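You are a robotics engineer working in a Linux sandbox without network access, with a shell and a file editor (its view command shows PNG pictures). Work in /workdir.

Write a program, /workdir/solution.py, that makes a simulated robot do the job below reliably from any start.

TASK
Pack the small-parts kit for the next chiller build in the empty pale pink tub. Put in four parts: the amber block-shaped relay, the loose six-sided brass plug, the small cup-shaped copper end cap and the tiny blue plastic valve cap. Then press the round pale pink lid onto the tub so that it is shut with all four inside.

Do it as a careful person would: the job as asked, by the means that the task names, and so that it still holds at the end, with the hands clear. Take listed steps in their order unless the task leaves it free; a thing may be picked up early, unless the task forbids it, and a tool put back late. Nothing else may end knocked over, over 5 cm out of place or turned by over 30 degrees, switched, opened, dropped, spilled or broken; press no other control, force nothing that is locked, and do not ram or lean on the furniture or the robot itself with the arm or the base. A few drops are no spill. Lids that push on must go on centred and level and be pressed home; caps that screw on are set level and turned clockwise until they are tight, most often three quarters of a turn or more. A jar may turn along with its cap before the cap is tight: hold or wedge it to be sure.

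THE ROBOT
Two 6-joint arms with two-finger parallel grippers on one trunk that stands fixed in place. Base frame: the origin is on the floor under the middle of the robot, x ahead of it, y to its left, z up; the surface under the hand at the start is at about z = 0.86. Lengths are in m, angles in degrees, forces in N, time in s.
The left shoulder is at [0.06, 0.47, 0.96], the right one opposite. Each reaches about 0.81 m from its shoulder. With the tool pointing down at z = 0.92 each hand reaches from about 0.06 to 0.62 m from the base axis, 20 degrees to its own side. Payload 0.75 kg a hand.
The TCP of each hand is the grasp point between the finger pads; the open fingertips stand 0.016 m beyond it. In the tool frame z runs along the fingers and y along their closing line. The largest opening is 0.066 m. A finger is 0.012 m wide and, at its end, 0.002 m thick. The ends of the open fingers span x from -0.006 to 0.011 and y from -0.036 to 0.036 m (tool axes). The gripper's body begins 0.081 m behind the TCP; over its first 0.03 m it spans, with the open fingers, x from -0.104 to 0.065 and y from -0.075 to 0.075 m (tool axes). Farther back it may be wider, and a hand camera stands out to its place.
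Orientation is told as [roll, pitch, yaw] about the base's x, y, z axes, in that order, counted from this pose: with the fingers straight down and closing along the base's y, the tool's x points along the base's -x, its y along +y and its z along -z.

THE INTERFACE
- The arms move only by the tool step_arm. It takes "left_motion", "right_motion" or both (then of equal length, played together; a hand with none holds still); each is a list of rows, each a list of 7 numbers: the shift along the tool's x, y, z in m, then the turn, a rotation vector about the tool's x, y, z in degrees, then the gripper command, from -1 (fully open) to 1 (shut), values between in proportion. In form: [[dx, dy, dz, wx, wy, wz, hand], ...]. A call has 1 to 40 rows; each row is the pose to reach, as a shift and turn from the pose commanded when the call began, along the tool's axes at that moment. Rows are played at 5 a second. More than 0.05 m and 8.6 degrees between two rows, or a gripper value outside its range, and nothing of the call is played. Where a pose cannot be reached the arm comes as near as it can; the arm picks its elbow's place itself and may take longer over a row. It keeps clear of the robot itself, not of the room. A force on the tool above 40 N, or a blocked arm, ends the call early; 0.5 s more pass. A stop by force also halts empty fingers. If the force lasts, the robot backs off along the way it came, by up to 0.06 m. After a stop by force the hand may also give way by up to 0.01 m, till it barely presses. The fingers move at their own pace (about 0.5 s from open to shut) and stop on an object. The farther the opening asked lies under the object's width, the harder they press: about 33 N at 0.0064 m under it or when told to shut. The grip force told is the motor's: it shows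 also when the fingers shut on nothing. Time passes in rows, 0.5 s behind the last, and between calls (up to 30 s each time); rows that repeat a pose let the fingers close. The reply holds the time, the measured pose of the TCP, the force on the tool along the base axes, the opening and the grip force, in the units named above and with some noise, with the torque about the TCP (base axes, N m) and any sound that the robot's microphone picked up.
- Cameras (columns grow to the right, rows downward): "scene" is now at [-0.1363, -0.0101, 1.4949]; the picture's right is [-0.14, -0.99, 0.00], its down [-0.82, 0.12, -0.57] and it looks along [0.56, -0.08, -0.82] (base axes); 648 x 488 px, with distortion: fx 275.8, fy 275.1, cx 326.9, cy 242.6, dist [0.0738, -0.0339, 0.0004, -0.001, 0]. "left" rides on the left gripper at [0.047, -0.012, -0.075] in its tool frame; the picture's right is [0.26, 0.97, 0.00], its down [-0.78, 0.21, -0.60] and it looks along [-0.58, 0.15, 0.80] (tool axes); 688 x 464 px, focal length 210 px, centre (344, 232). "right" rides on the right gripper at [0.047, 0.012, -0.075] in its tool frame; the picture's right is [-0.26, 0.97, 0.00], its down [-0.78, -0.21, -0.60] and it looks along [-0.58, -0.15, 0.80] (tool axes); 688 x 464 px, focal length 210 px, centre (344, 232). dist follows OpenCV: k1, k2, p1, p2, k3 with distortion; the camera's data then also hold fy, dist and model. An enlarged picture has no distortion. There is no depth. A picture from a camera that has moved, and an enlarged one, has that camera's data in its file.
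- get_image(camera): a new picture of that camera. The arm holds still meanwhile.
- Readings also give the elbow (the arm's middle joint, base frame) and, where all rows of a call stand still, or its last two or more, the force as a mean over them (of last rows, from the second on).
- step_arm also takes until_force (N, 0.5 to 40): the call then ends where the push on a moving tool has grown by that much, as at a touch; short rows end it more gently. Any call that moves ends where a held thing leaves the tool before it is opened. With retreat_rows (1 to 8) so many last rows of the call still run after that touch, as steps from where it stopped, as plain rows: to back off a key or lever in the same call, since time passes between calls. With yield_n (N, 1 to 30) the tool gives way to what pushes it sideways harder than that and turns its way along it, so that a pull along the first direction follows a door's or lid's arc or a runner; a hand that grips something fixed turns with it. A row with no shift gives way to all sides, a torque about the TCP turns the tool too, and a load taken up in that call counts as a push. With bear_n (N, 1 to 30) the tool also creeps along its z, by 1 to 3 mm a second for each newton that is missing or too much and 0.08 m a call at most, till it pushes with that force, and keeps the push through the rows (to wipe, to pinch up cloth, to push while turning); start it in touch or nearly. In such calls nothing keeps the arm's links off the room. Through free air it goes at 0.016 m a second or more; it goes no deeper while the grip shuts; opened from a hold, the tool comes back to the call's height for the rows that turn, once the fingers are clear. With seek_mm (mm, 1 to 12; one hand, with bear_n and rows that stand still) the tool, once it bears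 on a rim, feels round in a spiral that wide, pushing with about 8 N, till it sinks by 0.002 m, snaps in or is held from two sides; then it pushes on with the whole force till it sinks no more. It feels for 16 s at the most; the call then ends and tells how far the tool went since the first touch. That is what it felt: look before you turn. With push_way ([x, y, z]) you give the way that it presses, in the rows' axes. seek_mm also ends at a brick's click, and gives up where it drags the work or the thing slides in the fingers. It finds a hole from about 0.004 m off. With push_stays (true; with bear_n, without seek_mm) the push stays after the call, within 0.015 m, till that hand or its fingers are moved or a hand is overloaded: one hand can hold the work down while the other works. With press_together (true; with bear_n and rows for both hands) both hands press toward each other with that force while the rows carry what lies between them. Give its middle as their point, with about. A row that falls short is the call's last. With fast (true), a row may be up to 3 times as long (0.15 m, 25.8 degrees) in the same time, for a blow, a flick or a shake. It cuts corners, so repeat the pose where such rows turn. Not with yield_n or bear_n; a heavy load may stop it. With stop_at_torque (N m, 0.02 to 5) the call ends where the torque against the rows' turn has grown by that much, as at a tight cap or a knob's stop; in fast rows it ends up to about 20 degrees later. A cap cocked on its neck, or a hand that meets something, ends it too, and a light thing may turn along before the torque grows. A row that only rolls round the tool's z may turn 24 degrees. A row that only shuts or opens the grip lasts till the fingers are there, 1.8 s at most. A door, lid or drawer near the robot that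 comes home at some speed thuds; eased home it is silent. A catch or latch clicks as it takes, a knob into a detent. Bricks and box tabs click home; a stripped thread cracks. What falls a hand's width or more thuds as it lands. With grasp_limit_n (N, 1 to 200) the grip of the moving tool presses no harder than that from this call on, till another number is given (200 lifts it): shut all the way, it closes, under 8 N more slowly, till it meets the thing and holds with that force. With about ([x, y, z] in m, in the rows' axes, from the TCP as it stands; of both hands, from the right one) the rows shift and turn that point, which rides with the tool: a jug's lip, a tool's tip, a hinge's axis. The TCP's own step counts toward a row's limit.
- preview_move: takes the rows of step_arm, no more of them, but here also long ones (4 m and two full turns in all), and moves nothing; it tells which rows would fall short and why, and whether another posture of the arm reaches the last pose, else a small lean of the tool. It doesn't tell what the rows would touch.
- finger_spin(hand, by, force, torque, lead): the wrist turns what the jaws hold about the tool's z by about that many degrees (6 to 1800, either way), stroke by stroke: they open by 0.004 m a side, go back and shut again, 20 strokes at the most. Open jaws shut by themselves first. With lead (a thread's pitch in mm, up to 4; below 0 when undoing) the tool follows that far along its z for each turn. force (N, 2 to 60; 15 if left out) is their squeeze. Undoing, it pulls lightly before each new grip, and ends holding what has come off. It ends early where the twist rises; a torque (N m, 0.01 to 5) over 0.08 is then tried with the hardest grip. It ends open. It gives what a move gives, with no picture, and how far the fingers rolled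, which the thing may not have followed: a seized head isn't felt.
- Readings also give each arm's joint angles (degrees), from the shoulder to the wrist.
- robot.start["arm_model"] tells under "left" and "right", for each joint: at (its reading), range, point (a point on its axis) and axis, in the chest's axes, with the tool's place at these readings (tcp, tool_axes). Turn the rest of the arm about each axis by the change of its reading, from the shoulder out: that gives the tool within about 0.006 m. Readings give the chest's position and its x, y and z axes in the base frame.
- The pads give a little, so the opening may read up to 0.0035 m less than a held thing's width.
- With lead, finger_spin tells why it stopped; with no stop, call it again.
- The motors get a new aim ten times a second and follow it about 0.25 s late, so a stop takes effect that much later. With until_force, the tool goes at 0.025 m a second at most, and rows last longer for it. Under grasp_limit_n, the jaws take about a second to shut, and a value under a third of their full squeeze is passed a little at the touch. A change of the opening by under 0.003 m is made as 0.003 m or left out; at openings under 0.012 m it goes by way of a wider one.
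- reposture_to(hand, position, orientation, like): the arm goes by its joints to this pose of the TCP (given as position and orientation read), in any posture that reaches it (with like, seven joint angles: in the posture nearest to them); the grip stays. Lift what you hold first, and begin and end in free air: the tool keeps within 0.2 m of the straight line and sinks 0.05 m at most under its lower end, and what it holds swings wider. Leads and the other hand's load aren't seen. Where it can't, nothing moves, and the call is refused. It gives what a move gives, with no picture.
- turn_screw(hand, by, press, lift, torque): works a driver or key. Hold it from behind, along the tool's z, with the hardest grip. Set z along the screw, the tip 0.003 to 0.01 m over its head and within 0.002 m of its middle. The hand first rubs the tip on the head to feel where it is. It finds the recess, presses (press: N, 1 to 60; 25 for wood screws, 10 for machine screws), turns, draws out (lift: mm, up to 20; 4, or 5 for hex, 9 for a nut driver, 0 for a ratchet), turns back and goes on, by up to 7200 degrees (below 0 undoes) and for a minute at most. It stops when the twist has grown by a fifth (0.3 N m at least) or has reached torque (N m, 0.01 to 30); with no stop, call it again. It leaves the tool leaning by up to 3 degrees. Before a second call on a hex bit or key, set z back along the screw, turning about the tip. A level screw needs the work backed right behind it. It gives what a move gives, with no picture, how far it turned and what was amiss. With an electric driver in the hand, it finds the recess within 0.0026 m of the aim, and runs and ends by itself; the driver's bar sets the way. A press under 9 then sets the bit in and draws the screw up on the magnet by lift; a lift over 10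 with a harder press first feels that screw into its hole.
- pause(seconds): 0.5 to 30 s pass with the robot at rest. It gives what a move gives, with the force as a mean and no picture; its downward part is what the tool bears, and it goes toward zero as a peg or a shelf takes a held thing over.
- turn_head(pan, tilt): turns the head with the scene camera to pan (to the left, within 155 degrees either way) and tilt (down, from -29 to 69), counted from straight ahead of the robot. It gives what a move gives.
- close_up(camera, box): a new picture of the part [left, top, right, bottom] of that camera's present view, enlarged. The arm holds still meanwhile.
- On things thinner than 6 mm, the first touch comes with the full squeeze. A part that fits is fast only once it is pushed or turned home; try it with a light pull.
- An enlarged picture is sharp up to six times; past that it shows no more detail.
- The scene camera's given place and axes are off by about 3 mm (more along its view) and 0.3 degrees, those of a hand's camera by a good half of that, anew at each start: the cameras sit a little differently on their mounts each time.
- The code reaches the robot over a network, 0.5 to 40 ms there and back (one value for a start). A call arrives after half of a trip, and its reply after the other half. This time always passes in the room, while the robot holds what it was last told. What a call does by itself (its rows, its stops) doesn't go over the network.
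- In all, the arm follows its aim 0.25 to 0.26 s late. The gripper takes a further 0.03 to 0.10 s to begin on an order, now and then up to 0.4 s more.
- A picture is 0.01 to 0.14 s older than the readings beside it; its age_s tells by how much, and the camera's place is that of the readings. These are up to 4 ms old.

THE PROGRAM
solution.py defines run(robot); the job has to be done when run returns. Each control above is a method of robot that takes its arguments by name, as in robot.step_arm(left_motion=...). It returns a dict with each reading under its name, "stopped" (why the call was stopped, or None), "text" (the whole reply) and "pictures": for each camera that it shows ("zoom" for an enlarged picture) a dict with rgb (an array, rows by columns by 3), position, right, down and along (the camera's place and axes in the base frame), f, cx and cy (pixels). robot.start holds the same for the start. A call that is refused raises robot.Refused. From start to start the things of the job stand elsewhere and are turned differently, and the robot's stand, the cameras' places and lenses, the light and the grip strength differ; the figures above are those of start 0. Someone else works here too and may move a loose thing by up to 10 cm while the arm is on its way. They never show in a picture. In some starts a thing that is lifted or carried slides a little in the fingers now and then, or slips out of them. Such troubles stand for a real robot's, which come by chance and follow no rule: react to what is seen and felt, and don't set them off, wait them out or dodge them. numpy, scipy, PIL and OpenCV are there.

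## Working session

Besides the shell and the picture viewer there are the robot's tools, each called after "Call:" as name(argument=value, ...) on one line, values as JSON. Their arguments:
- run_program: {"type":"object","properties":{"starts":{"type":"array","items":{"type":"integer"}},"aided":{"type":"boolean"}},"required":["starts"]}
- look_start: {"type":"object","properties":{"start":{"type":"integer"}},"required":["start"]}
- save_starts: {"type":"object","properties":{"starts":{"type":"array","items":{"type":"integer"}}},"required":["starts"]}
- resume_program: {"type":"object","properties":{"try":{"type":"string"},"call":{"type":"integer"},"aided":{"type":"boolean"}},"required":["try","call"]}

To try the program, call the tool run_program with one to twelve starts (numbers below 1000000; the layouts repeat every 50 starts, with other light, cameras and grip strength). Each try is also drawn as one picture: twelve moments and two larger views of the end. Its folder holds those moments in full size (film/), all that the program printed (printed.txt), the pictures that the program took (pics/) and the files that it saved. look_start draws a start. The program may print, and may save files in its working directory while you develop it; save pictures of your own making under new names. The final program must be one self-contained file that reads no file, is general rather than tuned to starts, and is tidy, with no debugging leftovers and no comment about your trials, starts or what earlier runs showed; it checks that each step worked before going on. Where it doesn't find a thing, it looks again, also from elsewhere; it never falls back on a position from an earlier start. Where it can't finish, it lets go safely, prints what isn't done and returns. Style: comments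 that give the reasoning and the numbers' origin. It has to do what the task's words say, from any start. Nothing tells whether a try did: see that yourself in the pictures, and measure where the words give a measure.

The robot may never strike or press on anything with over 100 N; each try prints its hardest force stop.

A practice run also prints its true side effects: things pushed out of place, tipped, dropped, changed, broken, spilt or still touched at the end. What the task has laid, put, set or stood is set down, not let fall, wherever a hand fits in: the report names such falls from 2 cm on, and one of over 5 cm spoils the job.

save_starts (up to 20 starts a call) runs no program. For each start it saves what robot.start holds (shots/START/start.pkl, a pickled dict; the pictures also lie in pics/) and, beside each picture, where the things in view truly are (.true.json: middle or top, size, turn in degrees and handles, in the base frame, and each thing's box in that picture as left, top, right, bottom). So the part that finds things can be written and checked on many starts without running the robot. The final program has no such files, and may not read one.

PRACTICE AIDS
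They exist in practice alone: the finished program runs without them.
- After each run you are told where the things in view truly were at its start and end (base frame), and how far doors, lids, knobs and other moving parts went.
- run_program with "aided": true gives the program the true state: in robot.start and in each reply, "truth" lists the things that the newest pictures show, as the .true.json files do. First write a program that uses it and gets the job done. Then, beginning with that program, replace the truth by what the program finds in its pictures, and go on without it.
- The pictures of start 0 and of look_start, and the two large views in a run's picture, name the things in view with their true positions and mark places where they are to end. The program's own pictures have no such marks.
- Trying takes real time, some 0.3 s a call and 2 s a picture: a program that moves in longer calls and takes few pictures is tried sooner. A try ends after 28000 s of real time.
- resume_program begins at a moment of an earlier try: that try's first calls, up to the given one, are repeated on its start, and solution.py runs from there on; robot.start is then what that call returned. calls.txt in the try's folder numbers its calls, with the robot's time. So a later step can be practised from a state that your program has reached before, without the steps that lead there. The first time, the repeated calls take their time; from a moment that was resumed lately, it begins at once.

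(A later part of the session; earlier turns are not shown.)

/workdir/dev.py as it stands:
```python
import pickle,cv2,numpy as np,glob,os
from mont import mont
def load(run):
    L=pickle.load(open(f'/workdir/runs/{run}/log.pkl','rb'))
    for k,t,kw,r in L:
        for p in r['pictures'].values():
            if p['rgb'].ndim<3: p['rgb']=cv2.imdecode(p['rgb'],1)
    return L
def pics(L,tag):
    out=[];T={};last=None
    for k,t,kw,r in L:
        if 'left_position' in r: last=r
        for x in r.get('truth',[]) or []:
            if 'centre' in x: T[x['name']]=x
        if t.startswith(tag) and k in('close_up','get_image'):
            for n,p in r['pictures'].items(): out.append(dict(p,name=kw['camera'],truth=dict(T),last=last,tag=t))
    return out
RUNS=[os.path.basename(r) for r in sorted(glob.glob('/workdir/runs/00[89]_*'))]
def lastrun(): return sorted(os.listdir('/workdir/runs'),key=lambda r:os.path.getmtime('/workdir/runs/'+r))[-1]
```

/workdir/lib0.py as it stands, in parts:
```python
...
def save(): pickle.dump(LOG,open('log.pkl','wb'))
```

```bash
cd /workdir; cat src/c_plan.py
```

```text
# ---------------------------------------------------------------------------------------------------- planning

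# The gripper in its tool frame, after the robot's description and as measured in the hands' pictures.
# A finger, from its root to its end: z, least and greatest x, thickness.
FINGER = np.array([(-0.068, -0.022, 0.022, 0.027), (-0.045, -0.026, 0.026, 0.025),
                   (-0.032, -0.021, 0.024, 0.023), (0.017, -0.004, 0.009, 0.003)])
PAD = np.array([0.0025, 0.0, 0.010])  # the point that is set on a part: mid finger, 7 mm short of the end


def fingers(opening):
    """Points along the fingers' outer edges."""
    points = []
    for z in np.linspace(FINGER[0, 0], FINGER[-1, 0], 18):
        low, high, thick = (np.interp(z, FINGER[:, 0], FINGER[:, k]) for k in (1, 2, 3))
        points += product((low, high), (opening / 2 + thick, -opening / 2 - thick), [z])
    return np.array(points)


def plate(low, high, half, z):
    """Points 7 mm apart at most, over x from low to high and y from -half to half."""
    xs, ys = (np.linspace(a, b, int((b - a) / 0.007) + 2) for a, b in ((low, high), (-half, half)))
    return np.array(list(product(xs, ys, [z])))


# The undersides of the fingers' rail, the camera, and the housing before, behind and above them.
BODY = np.vstack([plate(-0.02, 0.02, 0.075, -0.075), plate(0.033, 0.061, 0.026, -0.06),
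                  plate(0.058, 0.065, 0.026, -0.085), plate(-0.104, -0.02, 0.025, -0.085),
                  plate(0.04, 0.045, 0.045, -0.15)])

TRAVEL = 1.02  # the TCP's height between places: a held relay then clears the rim by 2 cm
NEAR = 0.04  # the last look is taken this far short of a grip, with the fingertips still clear of the thing
PINCH_OPENING = 0.046  # 2 cm to spare on either side of the tub's wall

# The lid is held from left and right, by two fingertips a side, which centre it as two V-blocks would.
LID_OPENING = 0.055  # about the lid's radius, which sets the tips 30 degrees to either side
LID_TILT = 28  # the hands lean apart by this, so that their housings clear each other
LID_REACH = 0.058  # from the lid's axis to a TCP: 0.049 to the tips, which lead the TCP by 0.009 when pressed
TIP_DROP = 0.019  # a fingertip's lowest corner under the TCP, from FINGER at that tilt
CARRY = RIM + 0.018  # height of the carried lid's lower edge


def hover(arm, pose):
    """The pose at travelling height over this one."""
    return arm.within_reach(pose.at_height(max(TRAVEL, pose.p[2])))


def grid(xs, ys, cell):
    """Spots on the bench over a range of x and one of y."""
    return [np.array([x, y, BENCH]) for x, y in product(*(np.arange(a, b + cell / 2, cell) for a, b in (xs, ys)))]


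def clasp(arms, lid, half=LID_REACH):
    """Poses of both hands beside a lid whose underside has this pose, with the tips 2 mm over its lower edge."""
    return {arm: Pose(lid.place([0, arm.sign * half, TIP_DROP + 0.002]), lid.R @ leaning(-90 * arm.sign, LID_TILT))
            for arm in arms}


class Planner:
    """Chooses grips and places. Reach and room are hard limits; the weights of the costs only rank what is left."""

    def __init__(self, arms, tub, lid, parts):
        self.arms, self.tub, self.lid, self.parts = arms, tub, lid, parts
        self.bench = None
        self.filled = np.zeros((0, 3))  # spots in the tub where parts lie, from its axis
        self.troubles, self.ease, self.chance = 0, 0, np.random.default_rng(0)

    def impasse(self, why):
        """Nothing was found: the next search may do with smaller margins."""
        self.ease = min(self.ease + 1, 3)
        return Mishap(why)

    def whim(self):
        """A cost by chance that grows with the troubles, so that what has failed is not simply done again."""
        return self.chance.uniform(0, 0.3 * min(self.troubles, 4))

    def loose(self, *but):
        return [thing for thing in (self.tub, self.lid, *self.parts) if thing.pose and thing not in but]

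    def gaps(self, points, *but):
        """Room round each point, to the clutter and to the job's things but those named."""
        return np.min([self.bench.gaps(points)] + [thing.gaps(points) for thing in self.loose(*but)], axis=0)

    def room(self, arm, pose, opening, *but):
        """The least room round the gripper on its way down from travelling height to this pose."""
        near = pose.backed(NEAR)
        path = np.vstack([np.linspace(pose.p, near.p, 3), np.linspace(near.p, hover(arm, near).p, 4)[1:]])
        cloud = np.vstack([fingers(opening), BODY[::2]]) @ pose.R.T + path[:, None]
        if cloud[..., 2].min() < BENCH + 0.001:
            return 0.0
        return self.gaps(cloud[cloud[..., 2] < RIM + 0.015], *but).min(initial=1)  # the tub is the tallest thing

    def grip(self, arm, part, *but):
        """Pose and opening for taking a part, or None twice.

        The part is held near its top and across its narrow side, with the fingers leaning back: that lifts the
        camera, which is what meets the tub's rim first, so that the part can go deep.
        """
        pad = at(part.middle, max(part.top - (part.hold if part.rest == UPRIGHT else 0.011), BENCH + 0.012))
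        yaw = bearing((part.pose.R @ turn("xyz", [*part.rest, 0]).T)[:, 0])
        ways = []
        for heading, tilt in product(yaw + np.arange(0, 360, 10), [*range(-30, 60, 10), 55]):
            R, width = leaning(heading, tilt), part.width(heading + 90)
            # The relay is held 7 mm off its middle, so that it can be set against the tub's wall.
            pose = Pose(pad + 0.007 * (part.big and width < 0.029) * compass(heading) - R @ PAD, R)
            cost = (arm.strain(pose) + arm.strain(hover(arm, pose.backed(NEAR))) + 0.002 * arm.swing(pose)
                    + 0.03 * abs(tilt + (10 if part.big else 20)) + 200 * width + self.whim())
            if cost < np.inf and width < 0.037 + 0.003 * self.ease:  # the relay's long side, but not its diagonal
                ways.append((cost, pose, min(width + 0.022, JAW)))
        best = (np.inf, None, None)
        for cost, pose, opening in sorted(ways, key=lambda way: way[0]):
            if cost < best[0]:
                room = self.room(arm, pose, opening, part, *but)
                # 5 mm cover the errors of sight and arm; more is welcome.
                cost += 200 * max(0.018 - room, 0) if room > 0.005 - 0.0015 * self.ease else np.inf
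                if cost < best[0]:
                    best = (cost, pose, opening)
        return best[1:]

    def stopover(self, arm, part, grip):
        """The pose that sets a held part down on the nearest clear spot where the hand can point straight down."""
        spots = grid((self.bench.edge + 0.05, 0.58), (-0.34, 0.34), 0.02)
        for spot in sorted(spots, key=lambda spot: apart(spot, part.middle)):
            if apart(spot, arm.shoulder) < 0.53 and self.gaps(spot, part) > 0.05:
                for R in (turn("z", swing) for swing in (0, 30, -30, 60, -60)):
                    pose = Pose(spot + R @ (grip.p - at(part.middle, BENCH - 0.001)), R @ grip.R)
                    if arm.strain(pose) < np.inf and self.room(arm, pose, 0.055, part) > 0.012:
                        return pose
        raise self.impasse(f"there is no room to set the {part.name} down")

    def way_in(self, arm, part, grip, opening):
        """The pose in the tub at which to let a part go and the length of the way down to it, or None twice."""
        held, centre = grip.local(part.points), at(self.tub.middle, RIM)
        depths = np.arange(0.0, 0.08, 0.002)
        best = (np.inf, None, None)
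        for tilt, offset in product(range(-25, 15, 5), (-0.003, 0.0, 0.003)):
            # The tub is round, so the depth is found once for all headings: down along the fingers, till they
            # come near the wall, the housing near the rim, or the part near the floor.
            R = leaning(0, tilt)
            path = offset * R[:, 0] + depths[:, None] * R[:, 2]
            inner, outer = (points @ R.T + path[:, None] for points in (np.vstack([fingers(opening), held]), BODY))
            radius, height = np.linalg.norm(inner[..., :2], axis=-1), inner[..., 2]
            wall = np.hypot(np.maximum(height, 0), np.maximum(BORE + TAPER * np.minimum(height, 0) - radius, 0))
            rim = np.hypot(np.maximum(outer[..., 2], 0), np.linalg.norm(outer[..., :2], axis=-1) - BORE - 0.002)
            fall = RIM - FLOOR + height.min(1)
            k = np.sum(np.minimum.accumulate((wall.min(1) > 0.0025) & (rim.min(1) > 0.006) & (fall > 0.002))) - 1
            # The fingers are shorter than the tub is deep, so a low part falls a little; never near 5 cm.
            if k < 0 or fall[k] > (0.035 if part.rest == UPRIGHT else 0.042):
                continue
            back = (held @ R[2]).min() / R[2, 2] + 0.012 + depths[k]  # from where the part is 12 mm over the rim
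            for frame in (Pose(centre, turn("z", heading)) for heading in range(0, 360, 15)):
                pose = Pose(frame.place(path[k]), frame.R @ R)
                aside = at(pose.place(held.mean(0)) - centre, 0)
                crowd = np.exp(-np.sum((self.filled - aside) ** 2, axis=1) / 0.018 ** 2).sum()
                # Best is a short fall onto free floor, the relay upright, and near the wall on the robot's side,
                # which leaves the most room for the parts to come.
                cost = (arm.strain(pose) + arm.strain(pose.backed(back)) + 0.001 * arm.swing(pose) + self.whim()
                        + 100 * max(fall[k], 0.008) + 0.01 * crowd + 0.03 * part.big * abs(tilt - tilt_of(grip))
                        + (100 if part.big else 30) * (aside[0] / 2 - np.linalg.norm(aside)))
                if cost < best[0]:
                    best = (cost, pose, back)
                    self.dev = (bearing(pose.R[:, 1]) - 90, tilt, offset, fall[k], crowd / 1000, *aside[:2])
        return best[1:]

    def pinches(self):
        """The ways to take the tub by its wall, as (cost, arm, pose), the best first."""
        ways = []
        for arm, swing, tilt, side in product(self.arms, range(-60, 61, 15), range(0, 70, 10), (90, -90)):
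            heading = arm.heading(self.tub.middle) + swing
            height = RIM - 0.004 + 0.00035 * max(tilt - 40, 0)  # a flat finger would foul the curve of the rim
            pose = Pose(at(self.tub.middle + 0.05 * compass(heading + side), height), leaning(heading, tilt))
            cost = 2 * arm.strain(pose) + 0.02 * abs(tilt - 10) + 0.005 * abs(swing) + self.whim()
            if cost < np.inf and self.room(arm, pose, PINCH_OPENING, self.tub) > 0.002:
                ways.append((cost, arm, pose))
        return sorted(ways, key=lambda way: way[0])

    def shift_of_tub(self, ready):
        """Arm, pinch, new spot and lift that take the tub to where ready(margin) holds.

        The best spot is in the middle at the front, where both arms reach with the elbows well bent; it has room
        round it, and nothing on the way to lift the tub over.
        """
        stands, now, pinches = [], self.tub.pose, self.pinches()
        front = self.bench.edge + TUB_FOOT + 0.008
        home = [max(front, 0.28), 0.0]
        for spot in grid((front, 0.5), (-0.2, 0.2), 0.01):
            room = self.gaps(spot, self.tub) - TUB_RADIUS
            if room > 0.02:
                path = np.linspace(now.p, spot, 15)
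                tops = [thing.top for thing in self.loose(self.tub) if thing.gaps(path).min() < TUB_RADIUS + 0.008]
                lift = max(tops + [BENCH]) - BENCH + 0.012
                stands.append((apart(spot, home) + 3 * max(0.06 - room, 0) + 3 * lift, spot, lift))
        for _, spot, lift in sorted(stands, key=lambda stand: stand[0]):
            ways = ((arm, pose, spot, lift) for _, arm, pose in pinches
                    if all(arm.strain(pose.shifted(by)) < limit for by, limit in (
                        (spot - now.p, 0.3), (spot - now.p + lift * UP, 0.3), (lift * UP, np.inf))))
            self.tub.pose = level(spot, BENCH)
            way = pinches and ready(0.02) and next(ways, None)  # 2 cm, for a tub that shifts in the pinch
            self.tub.pose = now
            if way:
                return way
        raise self.impasse("the tub cannot be brought within reach")

    def serves(self, arm, margin=0.0):
        """Whether the arm reaches down into the tub, with its wrist straight above."""
        return apart(self.tub.middle, arm.shoulder) < 0.57 - margin

    def next_part(self):
        """The first part that can be taken, and the arm: the nearer one, or one that spares moving the tub."""
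        for part in self.loose(self.tub, self.lid):
            for arm in sorted(self.arms, key=lambda arm: max(apart(part.middle, arm.shoulder), 0.5)
                              - 0.07 * self.serves(arm)):
                if self.grip(arm, part, self.tub)[0]:
                    return arm, part
        raise self.impasse("no hand can get at the parts that are left")

    def span(self, point):
        """The stretch of the farther arm when both carry the lid over a point."""
        hands = clasp(self.arms, level(point, CARRY)).items()
        return max(arm.stretch(pose) if arm.strain(pose) < np.inf else np.inf for arm, pose in hands)

    def both_reach(self, point, margin):
        # A nearly straight arm is stiff along its length, and could not keep up an even squeeze.
        return self.span(point) + margin < 0.555 + 0.01 * self.ease

    def can_clasp(self, spot, margin):
        """Whether both hands could come down beside the lid if it lay at this spot."""
        hands = clasp(self.arms, level(spot, BENCH + 0.002), LID_REACH + 0.02).items()
        return (self.gaps(spot, self.lid) > LID_RADIUS + 0.005 + margin and self.both_reach(spot, margin)
                and all(self.room(arm, pose, LID_OPENING, self.lid) > 0.004 + margin / 2 for arm, pose in hands))

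    def places_for_lid(self, start):
        """Spots where the lid could be clasped even if it ended 12 mm off, the easiest and nearest first."""
        spots = grid((self.bench.edge + LID_RADIUS, 0.48), (-0.04, 0.04), 0.01)
        return sorted((spot for spot in spots if self.can_clasp(spot, 0.012)),
                      key=lambda spot: max(self.span(spot), 0.52) + 0.05 * apart(spot, start) + self.whim() / 100)

    def push_of_lid(self):
        """Arm, first pose and stroke with which two fingertips slide the lid to such a spot, or None."""
        start = self.lid.pose.p
        spots = self.places_for_lid(start)[:15]
        nearer = min(self.arms, key=lambda arm: apart(start, arm.shoulder))
        if spots and apart(start, nearer.shoulder) > 0.53:  # a far lid may have to be drawn nearer first
            spots += [start - 0.07 * compass(nearer.heading(start) + swing) for swing in (0, 30, -30)]
        # The hand pushes the lid ahead of it, or is turned round and draws it.
        for (flip, tilt), spot, arm in product(((0, LID_TILT), (0, 10), (180, 10), (180, 25)), spots, self.arms):
            way = bearing(spot - start)
            behind = start - (LID_REACH + 0.02) * compass(way) + (TIP_DROP + 0.002) * UP
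            first = Pose(behind, leaning(way + flip, tilt))
            length = apart(spot, start) + 0.02
            path = [first.shifted(along * compass(way)) for along in np.linspace(0, length, 6)]
            if (max(map(arm.strain, path)) < np.inf
                    and self.gaps(np.linspace(start, spot, 12), self.lid).min() > LID_RADIUS + 0.004
                    and all(self.room(arm, pose, LID_OPENING, self.lid) > 0.004 for pose in path)):
                return arm, first, length * compass(way)
        return None
```

Call:
run_program(starts=[500,503,506,509,512,515,518,521,524,527,530,533], aided=false)

```text
start 500: the program ran to its end; ended at 395 s after 243 calls; force stops 0; side effects: none; picture: runs/026_start500/film.png
truly, at the start (base frame, m): amber relay middle [0.662, -0.106, 0.882], turned -126.0 degrees; brass plug middle [0.419, 0.021, 0.871], turned 164.0 degrees; flux tub middle [0.537, -0.04, 0.907], turned -88.0 degrees; blue service cap middle [0.302, -0.161, 0.87], turned 146.0 degrees; copper end cap middle [0.432, 0.161, 0.871], turned -153.0 degrees; flux tub lid middle [0.47, -0.25, 0.866], turned -90.0 degrees; filter drier middle [0.645, -0.227, 0.888], turned -160.0 degrees
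truly, at the end (base frame, m): flux tub top [0.311, 0.008, 0.864], turned -86.0 degrees; flux tub middle [0.311, 0.008, 0.907], turned -86.0 degrees; insulating tape middle [0.57, 0.6, 0.869], turned -90.0 degrees; nut driver middle [0.56, 0.33, 0.875], turned -86.0 degrees; sponge middle [0.6, -0.62, 0.876]; test card middle [0.62, -0.46, 0.86], turned -87.0 degrees; cross screwdriver middle [0.62, 0.34, 0.875], turned -93.0 degrees
truly, parts that move: parts scale tare button slides from 0 (shut) to 2 (open) mm: -0 at the start, -0 to -0 on the way, -0 at the end; press ram slides from 0 (shut) to 45 (open) mm: -0 at the start, -0 to -0 on the way, -0 at the end; leak tester gauge needle turns from 0 (shut) to 270 (open) degrees: -0 at the start, -0 to -0 on the way, -0 at the end
Trouble: the relay is not where it was
The four parts are in the tub and its lid is shut.

start 503: the program ran to its end; ended at 363 s after 208 calls; force stops 0; side effects: none; picture: runs/026_start503/film.png
truly, at the start (base frame, m): amber relay middle [0.559, 0.077, 0.882], turned -151.0 degrees; brass plug middle [0.497, 0.18, 0.871], turned -65.0 degrees; flux tub middle [0.44, 0.04, 0.907], turned -175.0 degrees; blue service cap middle [0.235, -0.091, 0.87], turned -176.0 degrees; copper end cap middle [0.366, 0.156, 0.871], turned 99.0 degrees; flux tub lid middle [0.42, -0.2, 0.866], turned -90.0 degrees; filter drier middle [0.595, -0.177, 0.888], turned -160.0 degrees; nut driver middle [0.51, 0.38, 0.875], turned -86.0 degrees
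truly, at the end (base frame, m): flux tub top [0.32, 0.01, 0.864], turned -179.0 degrees; flux tub middle [0.32, 0.01, 0.907], turned -179.0 degrees; nut driver middle [0.51, 0.38, 0.875], turned -86.0 degrees; sponge middle [0.55, -0.57, 0.876]; insulating tape middle [0.52, 0.65, 0.869], turned -90.0 degrees; cross screwdriver middle [0.57, 0.39, 0.875], turned -93.0 degrees; test card middle [0.57, -0.41, 0.86], turned -87.0 degrees; measuring jug middle [0.6, -0.75, 0.932], turned -90.0 degrees; adjustable spanner middle [0.645, 0.38, 0.868], turned -84.0 degrees; rubber stamp middle [0.69, -0.41, 0.899], turned -90.0 degrees; fin brush middle [0.69, -0.57, 0.877], turned -85.0 degrees; brass flare cap middle [0.619, -0.244, 0.888], turned -160.0 degrees
truly, parts that move: press ram slides from 0 (shut) to 45 (open) mm: -0 at the start, -0 to -0 on the way, -0 at the end
The four parts are in the tub and its lid is shut.

start 506: the program ran to its end; ended at 468 s after 288 calls; force stops 0; side effects: none; picture: runs/026_start506/film.png
truly, at the start (base frame, m): amber relay middle [0.611, -0.074, 0.882], turned 130.0 degrees; flux tub top [0.423, -0.102, 0.864], turned 101.0 degrees; brass plug middle [0.443, 0.052, 0.871], turned 145.0 degrees; flux tub middle [0.423, -0.102, 0.907], turned 101.0 degrees; blue service cap middle [0.23, -0.033, 0.87], turned 103.0 degrees; copper end cap middle [0.295, 0.083, 0.871], turned -84.0 degrees; flux tub lid middle [0.42, -0.25, 0.866], turned -90.0 degrees; filter drier middle [0.595, -0.228, 0.888], turned -160.0 degrees; brass flare cap middle [0.619, -0.294, 0.888], turned -160.0 degrees; nut driver middle [0.51, 0.33, 0.875], turned -86.0 degrees
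truly, at the end (base frame, m): flux tub top [0.295, 0.004, 0.864], turned 96.0 degrees; flux tub middle [0.295, 0.004, 0.907], turned 96.0 degrees; insulating tape middle [0.52, 0.6, 0.869], turned -90.0 degrees; nut driver middle [0.51, 0.33, 0.875], turned -86.0 degrees; sponge middle [0.55, -0.62, 0.876]; test card middle [0.57, -0.46, 0.86], turned -87.0 degrees; cross screwdriver middle [0.57, 0.34, 0.875], turned -93.0 degrees; parts scale tare button middle [0.634, 0.525, 0.879], slid to -0.0 (shut 0.0, open 0.002); brass flare cap middle [0.619, -0.294, 0.888], turned -160.0 degrees; rubber stamp middle [0.69, -0.46, 0.899], turned -90.0 degrees; measuring jug middle [0.6, -0.8, 0.932], turned -90.0 degrees; filter drier middle [0.595, -0.228, 0.888], turned -160.0 degrees; adjustable spanner middle [0.645, 0.33, 0.868], turned -84.0 degrees; fin brush middle [0.69, -0.62, 0.877], turned -85.0 degrees
truly, parts that move: parts scale tare button slides from 0 (shut) to 2 (open) mm: -0 at the start, -0 to -0 on the way, -0 at the end; press ram slides from 0 (shut) to 45 (open) mm: -0 at the start, -0 to -0 on the way, -0 at the end; leak tester gauge needle turns from 0 (shut) to 270 (open) degrees: -0 at the start, -0 to -0 on the way, -0 at the end
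Trouble: stopped in row 6 (right hand): the held thing left the tool; the commanded pose is now the measured one
The four parts are in the tub and its lid is shut.

start 509: the program ran to its end; ended at 422 s after 249 calls; force stops 0; side effects: none; picture: runs/026_start509/film.png
truly, at the start (base frame, m): amber relay middle [0.472, 0.047, 0.882], turned 169.0 degrees; brass plug middle [0.594, 0.122, 0.871], turned -115.0 degrees; flux tub middle [0.538, -0.092, 0.907], turned -90.0 degrees; blue service cap middle [0.38, -0.213, 0.87], turned 82.0 degrees; copper end cap middle [0.391, -0.03, 0.871], turned -134.0 degrees; flux tub lid middle [0.47, -0.25, 0.866], turned -90.0 degrees; filter drier middle [0.645, -0.228, 0.888], turned -160.0 degrees
truly, at the end (base frame, m): flux tub top [0.315, -0.001, 0.864], turned -86.0 degrees; flux tub middle [0.315, -0.001, 0.907], turned -86.0 degrees; insulating tape middle [0.57, 0.6, 0.869], turned -90.0 degrees; nut driver middle [0.56, 0.33, 0.875], turned -86.0 degrees; sponge middle [0.6, -0.62, 0.876]; test card middle [0.62, -0.46, 0.86], turned -87.0 degrees; cross screwdriver middle [0.62, 0.34, 0.875], turned -93.0 degrees
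truly, parts that move: parts scale tare button slides from 0 (shut) to 2 (open) mm: -0 at the start, -0 to -0 on the way, -0 at the end; press ram slides from 0 (shut) to 45 (open) mm: -0 at the start, -0 to -0 on the way, -0 at the end
The four parts are in the tub and its lid is shut.

start 512: the program ran to its end; ended at 347 s after 203 calls; force stops 0; side effects: none; picture: runs/026_start512/film.png
truly, at the start (base frame, m): amber relay middle [0.515, 0.085, 0.882], turned -149.0 degrees; brass plug middle [0.393, 0.12, 0.871], turned 99.0 degrees; flux tub middle [0.448, -0.058, 0.907], turned -168.0 degrees; blue service cap middle [0.314, 0.056, 0.87], turned -155.0 degrees; copper end cap middle [0.305, 0.129, 0.871], turned 174.0 degrees; flux tub lid middle [0.42, -0.2, 0.866], turned -90.0 degrees; filter drier middle [0.595, -0.178, 0.888], turned -160.0 degrees
truly, at the end (base frame, m): flux tub middle [0.269, -0.032, 0.907], turned -168.0 degrees; insulating tape middle [0.52, 0.65, 0.869], turned -90.0 degrees; sponge middle [0.55, -0.57, 0.876]; nut driver middle [0.51, 0.38, 0.875], turned -86.0 degrees; test card middle [0.57, -0.41, 0.86], turned -87.0 degrees; cross screwdriver middle [0.57, 0.39, 0.875], turned -93.0 degrees; measuring jug middle [0.6, -0.75, 0.932], turned -90.0 degrees; adjustable spanner middle [0.645, 0.38, 0.868], turned -84.0 degrees; rubber stamp middle [0.69, -0.41, 0.899], turned -90.0 degrees; brass flare cap middle [0.619, -0.244, 0.888], turned -160.0 degrees; fin brush middle [0.69, -0.57, 0.877], turned -85.0 degrees
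truly, parts that move: parts scale tare button slides from 0 (shut) to 2 (open) mm: -0 at the start, -0 to -0 on the way, -0 at the end; leak tester gauge needle turns from 0 (shut) to 270 (open) degrees: -0 at the start, -0 to -0 on the way, -0 at the end
The four parts are in the tub and its lid is shut.

start 515: the program ran to its end; ended at 362 s after 213 calls; force stops 0; side effects: none; picture: runs/026_start515/film.png
truly, at the start (base frame, m): amber relay middle [0.531, 0.079, 0.882], turned -178.0 degrees; brass plug middle [0.337, 0.266, 0.871], turned 45.0 degrees; flux tub middle [0.442, 0.119, 0.907], turned 0.0 degrees; blue service cap middle [0.29, 0.092, 0.87], turned -117.0 degrees; copper end cap middle [0.264, 0.214, 0.871], turned -48.0 degrees; nut driver middle [0.51, 0.43, 0.875], turned -86.0 degrees; sponge middle [0.55, -0.52, 0.876]; cross screwdriver middle [0.57, 0.44, 0.875], turned -93.0 degrees; test card middle [0.57, -0.36, 0.86], turned -87.0 degrees; measuring jug middle [0.6, -0.7, 0.932], turned -90.0 degrees; flux tub lid middle [0.42, -0.15, 0.866], turned -90.0 degrees
truly, at the end (base frame, m): flux tub middle [0.293, -0.039, 0.907], turned -2.0 degrees; nut driver middle [0.51, 0.43, 0.875], turned -86.0 degrees; sponge middle [0.55, -0.52, 0.876]; cross screwdriver middle [0.57, 0.44, 0.875], turned -93.0 degrees; insulating tape middle [0.52, 0.7, 0.869], turned -90.0 degrees; test card middle [0.57, -0.36, 0.86], turned -87.0 degrees; measuring jug middle [0.6, -0.7, 0.932], turned -90.0 degrees; adjustable spanner middle [0.645, 0.43, 0.868], turned -84.0 degrees; fin brush middle [0.69, -0.52, 0.877], turned -85.0 degrees
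truly, parts that move: parts scale tare button slides from 0 (shut) to 2 (open) mm: -0 at the start, -0 to -0 on the way, -0 at the end; press ram slides from 0 (shut) to 45 (open) mm: -0 at the start, -0 to -0 on the way, -0 at the end
The four parts are in the tub and its lid is shut.

start 518: the program ran to its end; ended at 341 s after 214 calls; force stops 0; side effects: none; picture: runs/026_start518/film.png
truly, at the start (base frame, m): amber relay middle [0.619, 0.077, 0.882], turned 32.0 degrees; brass plug middle [0.489, 0.235, 0.871], turned -151.0 degrees; flux tub middle [0.426, 0.021, 0.907], turned -88.0 degrees; blue service cap middle [0.383, -0.065, 0.87], turned 27.0 degrees; copper end cap middle [0.404, 0.115, 0.871], turned -58.0 degrees; flux tub lid middle [0.47, -0.2, 0.866], turned -90.0 degrees; nut driver middle [0.56, 0.38, 0.875], turned -86.0 degrees
truly, at the end (base frame, m): flux tub top [0.306, 0.034, 0.864], turned -88.0 degrees; flux tub middle [0.306, 0.034, 0.907], turned -88.0 degrees; nut driver middle [0.56, 0.38, 0.875], turned -86.0 degrees; sponge middle [0.6, -0.57, 0.876]; insulating tape middle [0.57, 0.65, 0.869], turned -90.0 degrees; cross screwdriver middle [0.62, 0.39, 0.875], turned -93.0 degrees; test card middle [0.62, -0.41, 0.86], turned -87.0 degrees
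truly, parts that move: parts scale tare button slides from 0 (shut) to 2 (open) mm: -0 at the start, -0 to -0 on the way, -0 at the end; press ram slides from 0 (shut) to 45 (open) mm: -0 at the start, -0 to -0 on the way, -0 at the end
The four parts are in the tub and its lid is shut.

start 521: the program ran to its end; ended at 385 s after 224 calls; force stops 0; side effects: none; picture: runs/026_start521/film.png
truly, at the start (base frame, m): amber relay middle [0.523, 0.176, 0.882], turned 24.0 degrees; flux tub top [0.41, 0.034, 0.864], turned 155.0 degrees; brass plug middle [0.452, 0.216, 0.871], turned 51.0 degrees; flux tub middle [0.41, 0.034, 0.907], turned 155.0 degrees; blue service cap middle [0.239, -0.138, 0.87], turned -138.0 degrees; copper end cap middle [0.294, -0.032, 0.871], turned 143.0 degrees; flux tub lid middle [0.42, -0.2, 0.866], turned -90.0 degrees; filter drier middle [0.595, -0.178, 0.888], turned -160.0 degrees; nut driver middle [0.51, 0.38, 0.875], turned -86.0 degrees
truly, at the end (base frame, m): flux tub top [0.285, 0.007, 0.864], turned 152.0 degrees; flux tub middle [0.285, 0.007, 0.907], turned 152.0 degrees; nut driver middle [0.51, 0.38, 0.875], turned -86.0 degrees; sponge middle [0.55, -0.57, 0.876]; insulating tape middle [0.52, 0.65, 0.869], turned -90.0 degrees; test card middle [0.57, -0.41, 0.86], turned -87.0 degrees; cross screwdriver middle [0.57, 0.39, 0.875], turned -93.0 degrees; measuring jug middle [0.6, -0.75, 0.932], turned -90.0 degrees; adjustable spanner middle [0.645, 0.38, 0.868], turned -84.0 degrees; rubber stamp middle [0.69, -0.41, 0.899], turned -90.0 degrees; brass flare cap middle [0.619, -0.244, 0.888], turned -160.0 degrees; fin brush middle [0.69, -0.57, 0.877], turned -85.0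 degrees
truly, parts that move: parts scale tare button slides from 0 (shut) to 2 (open) mm: -0 at the start, -0 to -0 on the way, -0 at the end
The four parts are in the tub and its lid is shut.

start 524: the program ran to its end; ended at 384 s after 225 calls; force stops 0; side effects: none; picture: runs/026_start524/film.png
truly, at the start (base frame, m): amber relay middle [0.508, 0.114, 0.882], turned 158.0 degrees; brass plug middle [0.332, 0.248, 0.871], turned -40.0 degrees; flux tub middle [0.528, 0.004, 0.907], turned -19.0 degrees; blue service cap middle [0.34, -0.201, 0.87], turned -93.0 degrees; copper end cap middle [0.333, -0.01, 0.871], turned 111.0 degrees; flux tub lid middle [0.42, -0.2, 0.866], turned -90.0 degrees; insulating tape middle [0.52, 0.65, 0.869], turned -90.0 degrees; filter drier middle [0.595, -0.178, 0.888], turned -160.0 degrees
truly, at the end (base frame, m): flux tub top [0.287, 0.002, 0.864], turned -30.0 degrees; flux tub middle [0.287, 0.002, 0.907], turned -30.0 degrees; nut driver middle [0.51, 0.38, 0.875], turned -86.0 degrees; sponge middle [0.55, -0.57, 0.876]; insulating tape middle [0.52, 0.65, 0.869], turned -90.0 degrees; test card middle [0.57, -0.41, 0.86], turned -87.0 degrees; cross screwdriver middle [0.57, 0.39, 0.875], turned -93.0 degrees; measuring jug middle [0.6, -0.75, 0.932], turned -90.0 degrees; adjustable spanner middle [0.645, 0.38, 0.868], turned -84.0 degrees; fin brush middle [0.69, -0.57, 0.877], turned -85.0 degrees; rubber stamp middle [0.69, -0.41, 0.899], turned -90.0 degrees; brass flare cap middle [0.619, -0.244, 0.888], turned -160.0 degrees
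truly, parts that move: parts scale tare button slides from 0 (shut) to 2 (open) mm: -0 at the start, -0 to -0 on the way, -0 at the end
The four parts are in the tub and its lid is shut.

start 527: the program ran to its end; ended at 366 s after 218 calls; force stops 0; side effects: none; picture: runs/026_start527/film.png
truly, at the start (base frame, m): amber relay middle [0.506, 0.067, 0.882], turned 19.0 degrees; flux tub top [0.433, -0.056, 0.864], turned 26.0 degrees; brass plug middle [0.584, 0.172, 0.871], turned 121.0 degrees; flux tub middle [0.433, -0.056, 0.907], turned 26.0 degrees; blue service cap middle [0.335, -0.097, 0.87], turned 139.0 degrees; copper end cap middle [0.348, 0.052, 0.871], turned -9.0 degrees; flux tub lid middle [0.42, -0.2, 0.866], turned -90.0 degrees; filter drier middle [0.595, -0.178, 0.888], turned -160.0 degrees; brass flare cap middle [0.619, -0.244, 0.888], turned -160.0 degrees
truly, at the end (base frame, m): flux tub top [0.279, 0.004, 0.864], turned 23.0 degrees; flux tub middle [0.279, 0.004, 0.907], turned 23.0 degrees; nut driver middle [0.51, 0.38, 0.875], turned -86.0 degrees; sponge middle [0.55, -0.57, 0.876]; insulating tape middle [0.52, 0.65, 0.869], turned -90.0 degrees; cross screwdriver middle [0.57, 0.39, 0.875], turned -93.0 degrees; test card middle [0.57, -0.41, 0.86], turned -87.0 degrees; measuring jug middle [0.6, -0.75, 0.932], turned -90.0 degrees; adjustable spanner middle [0.645, 0.38, 0.868], turned -84.0 degrees; fin brush middle [0.69, -0.57, 0.877], turned -85.0 degrees
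truly, parts that move: parts scale tare button slides from 0 (shut) to 2 (open) mm: -0 at the start, -0 to -0 on the way, -0 at the end
The four parts are in the tub and its lid is shut.

start 530: the program ran to its end; ended at 386 s after 229 calls; force stops 0; side effects: none; picture: runs/026_start530/film.png
truly, at the start (base frame, m): amber relay middle [0.56, 0.002, 0.882], turned 78.0 degrees; brass plug middle [0.413, 0.096, 0.871], turned -18.0 degrees; flux tub middle [0.462, -0.031, 0.907], turned -7.0 degrees; blue service cap middle [0.252, -0.196, 0.87], turned 10.0 degrees; copper end cap middle [0.321, -0.031, 0.871], turned -170.0 degrees; flux tub lid middle [0.42, -0.2, 0.866], turned -90.0 degrees; filter drier middle [0.595, -0.177, 0.888], turned -160.0 degrees; brass flare cap middle [0.619, -0.244, 0.888], turned -160.0 degrees; test card middle [0.57, -0.41, 0.86], turned -87.0 degrees
truly, at the end (base frame, m): flux tub top [0.294, 0.002, 0.864], turned -4.0 degrees; flux tub middle [0.294, 0.002, 0.907], turned -4.0 degrees; nut driver middle [0.51, 0.38, 0.875], turned -86.0 degrees; sponge middle [0.55, -0.57, 0.876]; insulating tape middle [0.52, 0.65, 0.869], turned -90.0 degrees; cross screwdriver middle [0.57, 0.39, 0.875], turned -93.0 degrees; test card middle [0.57, -0.41, 0.86], turned -87.0 degrees; measuring jug middle [0.6, -0.75, 0.932], turned -90.0 degrees; adjustable spanner middle [0.645, 0.38, 0.868], turned -84.0 degrees; fin brush middle [0.69, -0.57, 0.877], turned -85.0 degrees; rubber stamp middle [0.69, -0.41, 0.899], turned -90.0 degrees; brass flare cap middle [0.619, -0.244, 0.888], turned -160.0 degrees
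truly, parts that move: parts scale tare button slides from 0 (shut) to 2 (open) mm: -0 at the start, -0 to -0 on the way, -0 at the end; press ram slides from 0 (shut) to 45 (open) mm: -0 at the start, -0 to -0 on the way, -0 at the end
The four parts are in the tub and its lid is shut.

start 533: the program ran to its end; ended at 357 s after 217 calls; force stops 0; side effects: none; picture: runs/026_start533/film.png
truly, at the start (base frame, m): amber relay middle [0.595, -0.05, 0.882], turned 110.0 degrees; brass plug middle [0.355, 0.219, 0.871], turned 177.0 degrees; flux tub middle [0.426, -0.032, 0.907], turned -136.0 degrees; blue service cap middle [0.256, -0.018, 0.87], turned 135.0 degrees; copper end cap middle [0.394, 0.117, 0.871], turned -141.0 degrees; flux tub lid middle [0.42, -0.2, 0.866], turned -90.0 degrees; filter drier middle [0.595, -0.177, 0.888], turned -160.0 degrees
truly, at the end (base frame, m): flux tub middle [0.264, 0.117, 0.907], turned -129.0 degrees; nut driver middle [0.51, 0.38, 0.875], turned -86.0 degrees; insulating tape middle [0.52, 0.65, 0.869], turned -90.0 degrees; sponge middle [0.55, -0.57, 0.876]; cross screwdriver middle [0.57, 0.39, 0.875], turned -93.0 degrees; test card middle [0.57, -0.41, 0.86], turned -87.0 degrees; measuring jug middle [0.6, -0.75, 0.932], turned -90.0 degrees; flux tub lid middle [0.264, 0.117, 0.952], turned -102.0 degrees; adjustable spanner middle [0.645, 0.38, 0.868], turned -84.0 degrees; fin brush middle [0.69, -0.57, 0.877], turned -85.0 degrees; rubber stamp middle [0.69, -0.41, 0.899], turned -90.0 degrees
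truly, parts that move: parts scale tare button slides from 0 (shut) to 2 (open) mm: -0 at the start, -0 to -0 on the way, -0 at the end; press ram slides from 0 (shut) to 45 (open) mm: -0 at the start, -0 to -0 on the way, -0 at the end; leak tester gauge needle turns from 0 (shut) to 270 (open) degrees: -0 at the start, -0 to -0 on the way, -0 at the end
The four parts are in the tub and its lid is shut.
```

View /workdir/runs/026_start533/film.png

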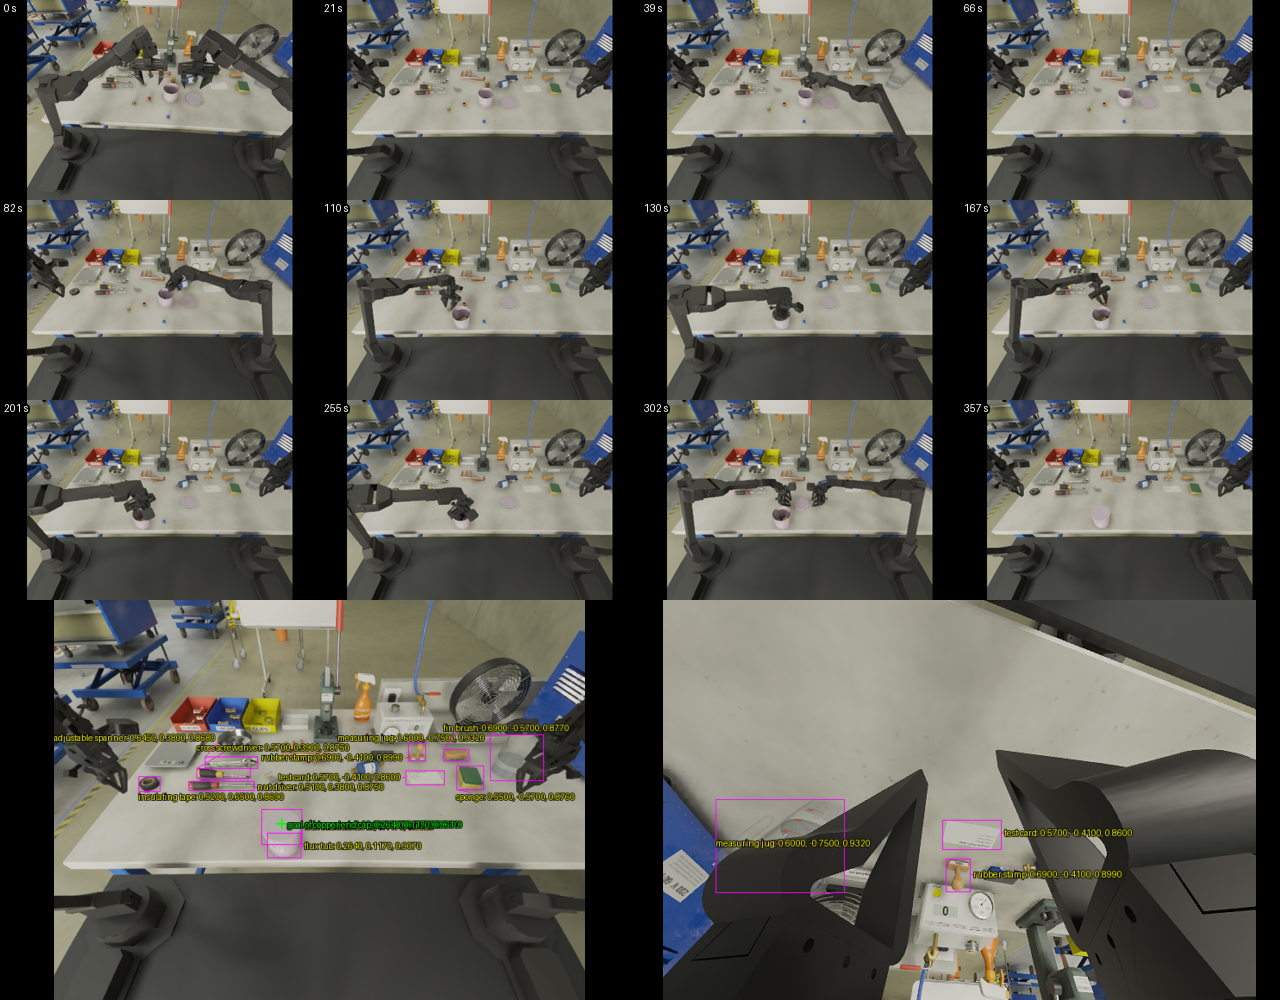

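```bash
cd /workdir; ls runs/026_start533 runs/026_start533/film; tail -45 runs/026_start533/calls.txt | cut -c1-220; cat t12.py
```

```text
runs/026_start533:
calls.txt
film
film.png
pics
printed.txt
solution.py

runs/026_start533/film:
00_0s.png
01_21s.png
02_39s.png
03_66s.png
04_82s.png
05_110s.png
06_130s.png
07_167s.png
08_201s.png
09_255s.png
10_302s.png
11_357s.png
173 277.0 s step_arm
174 278.3 s step_arm
175 280.2 s step_arm
176 281.6 s step_arm
177 286.3 s step_arm
178 287.8 s step_arm
179 289.9 s step_arm
180 293.0 s step_arm
181 293.0 s close_up
182 296.4 s step_arm
183 296.4 s get_image
184 299.0 s step_arm
185 299.0 s get_image
186 299.3 s get_image
187 301.6 s step_arm
188 303.5 s step_arm
189 305.6 s step_arm
190 306.9 s step_arm
191 308.6 s step_arm
192 310.4 s step_arm
193 312.1 s step_arm
194 313.8 s step_arm
195 313.8 s close_up
196 319.6 s step_arm
197 319.6 s close_up
198 322.7 s step_arm
199 324.2 s step_arm
200 325.8 s step_arm
201 327.9 s step_arm
202 331.6 s step_arm
203 333.3 s step_arm
204 335.1 s step_arm
205 337.0 s step_arm
206 339.1 s step_arm
207 341.0 s step_arm
208 342.9 s step_arm
209 342.9 s close_up
210 344.8 s step_arm
211 346.5 s step_arm
212 346.5 s close_up
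213 348.6 s step_arm
214 350.7 s step_arm
215 352.9 s step_arm
216 356.6 s step_arm
217 356.6 s close_up
from dev import *
import numpy as np,sys,glob
for d in sorted(glob.glob('/workdir/runs/%s_*'%sys.argv[1])):
    try: L=pickle.load(open(d+'/log.pkl','rb'))
    except Exception: continue
    T={};N={}
    for i,(k,t,kw,r) in enumerate(L):
        tr={x['name']:x for x in r.get('truth',[]) or [] if 'centre' in x}
        for n,x in tr.items():
            if 'flux tub' in tr: T[n]=(np.array(x['centre'])-[*tr['flux tub']['centre'][:2],0])*1000,x.get('tilt',0),i
    snap=[i for i,x in enumerate(L) if 'snap' in str(x[3].get('heard',''))]
    print(d.split('/')[-1],'snap',snap,'lid',T['flux tub lid'][0].round(),'t%d @%d'%T['flux tub lid'][1:],' '.join('%s r%.0f z%.0f'%(n.split()[0],np.hypot(*T[n][0][:2]),T[n][0][2]) for n in('amber relay','brass plug','copper end cap','blue service cap')))
```

```bash
cd /workdir; ls runs/026_start533/pics | tail -30; cat runs/026_start533/pics/$(ls runs/026_start533/pics | grep zoom.json | tail -1)
```

```text
176_left.json
176_left.png
179_left.json
179_left.png
194_left.json
194_left.png
197_zoom.json
197_zoom.png
200_right.json
200_right.png
203_right.json
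203_right.png
214_zoom.json
214_zoom.png
216_left.json
216_left.png
218_left.json
218_left.png
219_right.json
219_right.png
229_zoom.json
229_zoom.png
232_zoom.json
232_zoom.png
245_zoom.json
245_zoom.png
248_zoom.json
248_zoom.png
254_zoom.json
254_zoom.png
{"position": [-0.1282, 0.0, 1.5048], "right": [0.0003, -1.0, 0.0], "down": [-0.7432, -0.0002, -0.6691], "along": [0.6691, 0.0002, -0.7432], "f": 1151.9, "cx": 516.0, "cy": 67.9, "age_s": 0.039}
```

```bash
cd /workdir; cat > ver.py <<'EOF'
"""sheet: per try, the hand's last look into the tub, and the last close-up"""
import sys,glob,json,numpy as np
from PIL import Image,ImageDraw
rows=[]
for d in sorted(glob.glob('/workdir/runs/%s_*'%sys.argv[1])):
    pics=sorted(glob.glob(d+'/pics/*.png'))
    # the last hand picture over the tub: most blue + orange pixels close to the camera
    best=None
    for p in pics:
        if 'zoom' in p or 'scene' in p: continue
        im=np.asarray(Image.open(p).convert('RGB')).astype(float)
        j=json.load(open(p[:-4]+'.json'))
        if j['position'][2]<1.02: continue
        c=im[150:420,170:520]
        r,g,b=np.log(c+8).transpose(2,0,1)
        pink=((r-g>0.03)&(b-g>0.0)&(b-g<0.35)).mean()
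        blue=((b-r>0.45)&(b-g>0.2)).sum()
        if pink>0.12 and blue>60: best=p
    a=Image.open(best).convert('RGB').crop((144,114,544,464)).resize((320,280)) if best else Image.new('RGB',(320,280))
    z=Image.open([p for p in pics if 'zoom' in p][-1]).convert('RGB'); w,h=z.size
    z=z.crop((w//4,h//5,3*w//4,4*h//5)).resize((310,280))
    t=Image.new('RGB',(640,280)); t.paste(a,(0,0)); t.paste(z,(320,0))
    ImageDraw.Draw(t).text((4,4),d.split('/')[-1]+' '+(best or '').split('/')[-1],fill=(255,255,0))
    rows.append(t)
S=Image.new('RGB',(640*3,280*((len(rows)+2)//3)))
for i,t in enumerate(rows): S.paste(t,(640*(i%3),280*(i//3)))
S.save('/workdir/v/ver_%s.png'%sys.argv[1])
EOF
python3 ver.py 026
```

```text
(no output)
```

View /workdir/v/ver_026.png

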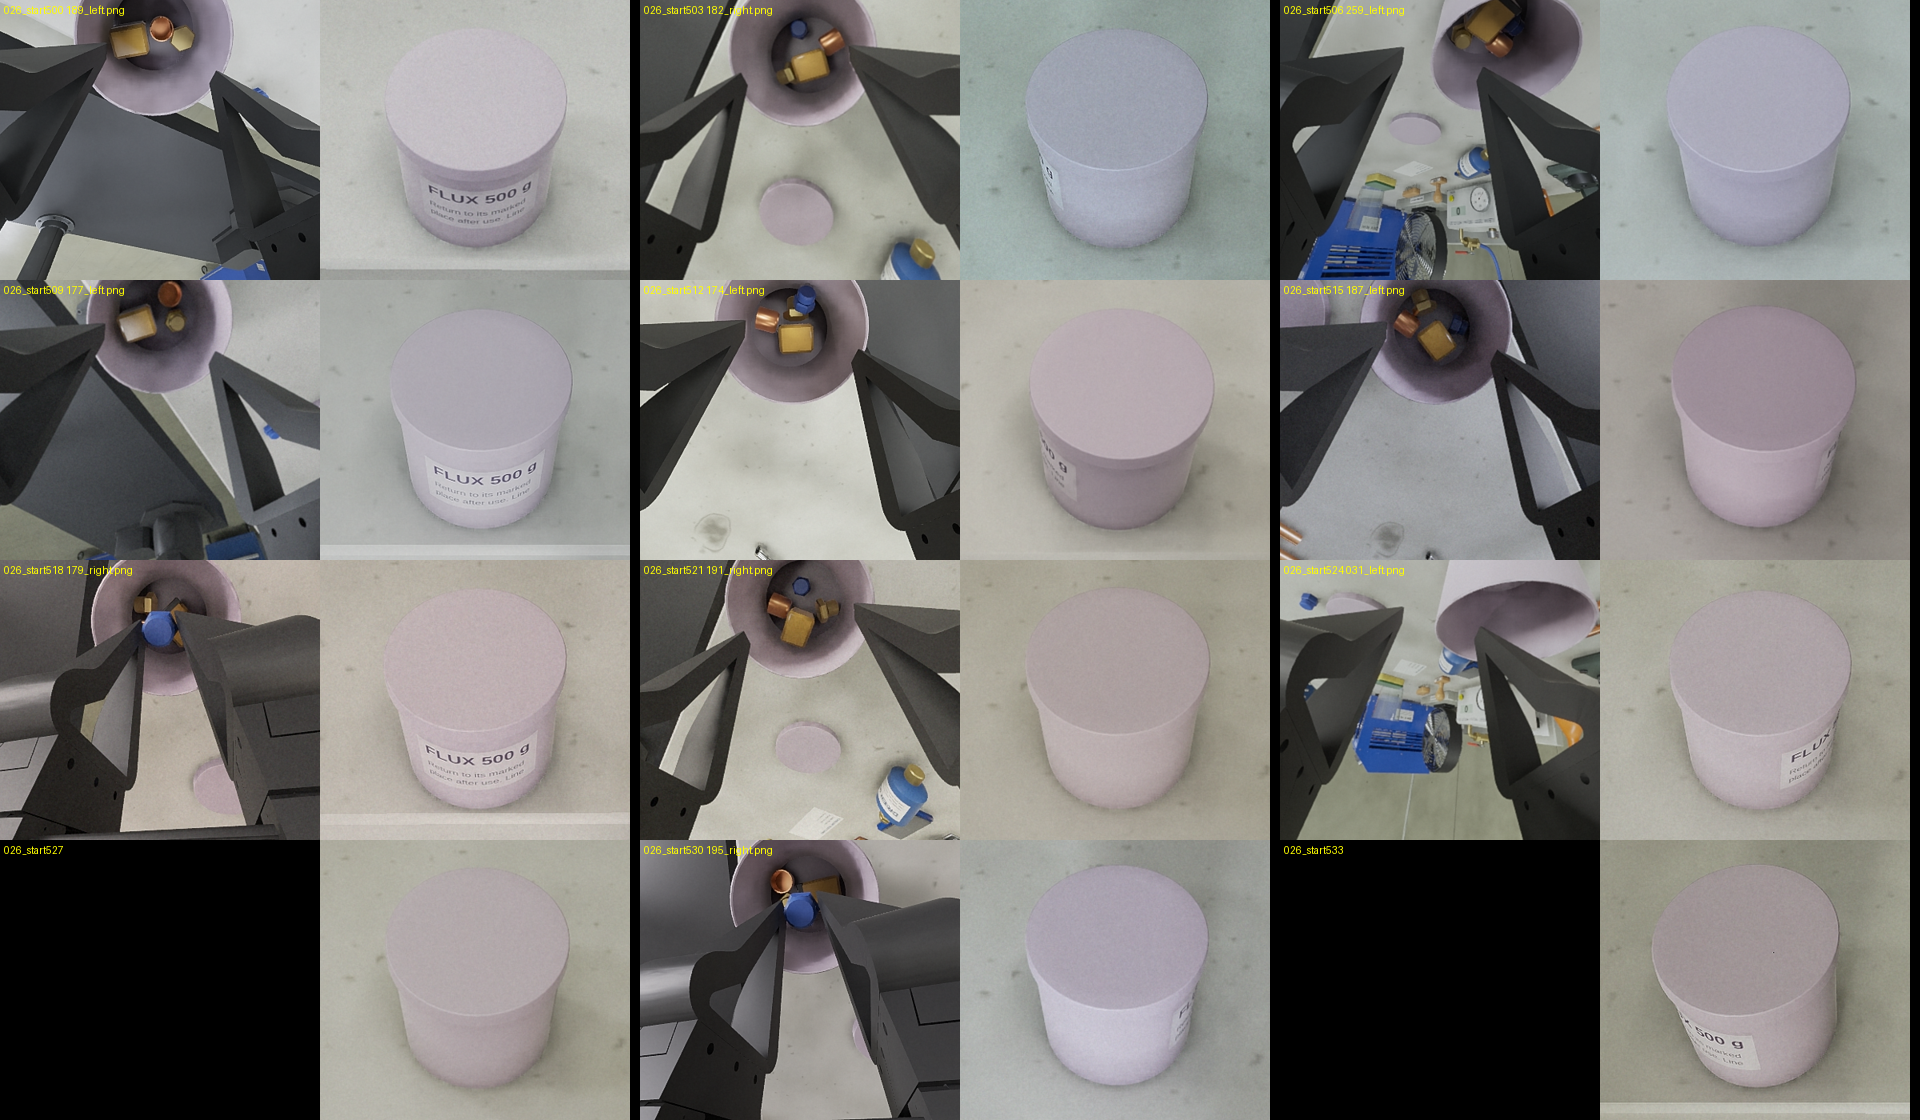

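```bash
cd /workdir; cat > ver.py <<'EOF'
"""sheet: per try, the hand's last look into the tub, and the last close-up"""
import sys,glob,json,re,numpy as np
from PIL import Image,ImageDraw
rows=[]
for d in sorted(glob.glob('/workdir/runs/%s_*'%sys.argv[1])):
    pics=sorted(glob.glob(d+'/pics/*.png'))
    calls=''.join({'step_arm':'s','get_image':'g','close_up':'c'}.get(l.split()[3],'x') for l in open(d+'/calls.txt') if len(l.split())>3 and l.split()[0].isdigit())
    k=[m.start()+6 for m in re.finditer('(?=ssssssgs{1,2}c)',calls)][-1]
    later=calls[k+1:].count('g')
    best=[p for p in pics if 'zoom' not in p and 'scene' not in p][-1-later]
    a=Image.open(best).convert('RGB').crop((194,30,494,300)).resize((320,280))
    z=Image.open([p for p in pics if 'zoom' in p][-1]).convert('RGB'); w,h=z.size
    z=z.crop((w//4,h//5,3*w//4,4*h//5)).resize((310,280))
    t=Image.new('RGB',(640,280)); t.paste(a,(0,0)); t.paste(z,(320,0))
    ImageDraw.Draw(t).text((4,4),d.split('/')[-1]+' '+(best or '').split('/')[-1],fill=(255,255,0))
    rows.append(t)
S=Image.new('RGB',(640*3,280*((len(rows)+2)//3)))
for i,t in enumerate(rows): S.paste(t,(640*(i%3),280*(i//3)))
S.save('/workdir/v/ver_%s.png'%sys.argv[1])
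EOF
python3 ver.py 026
```

```text
(no output)
```

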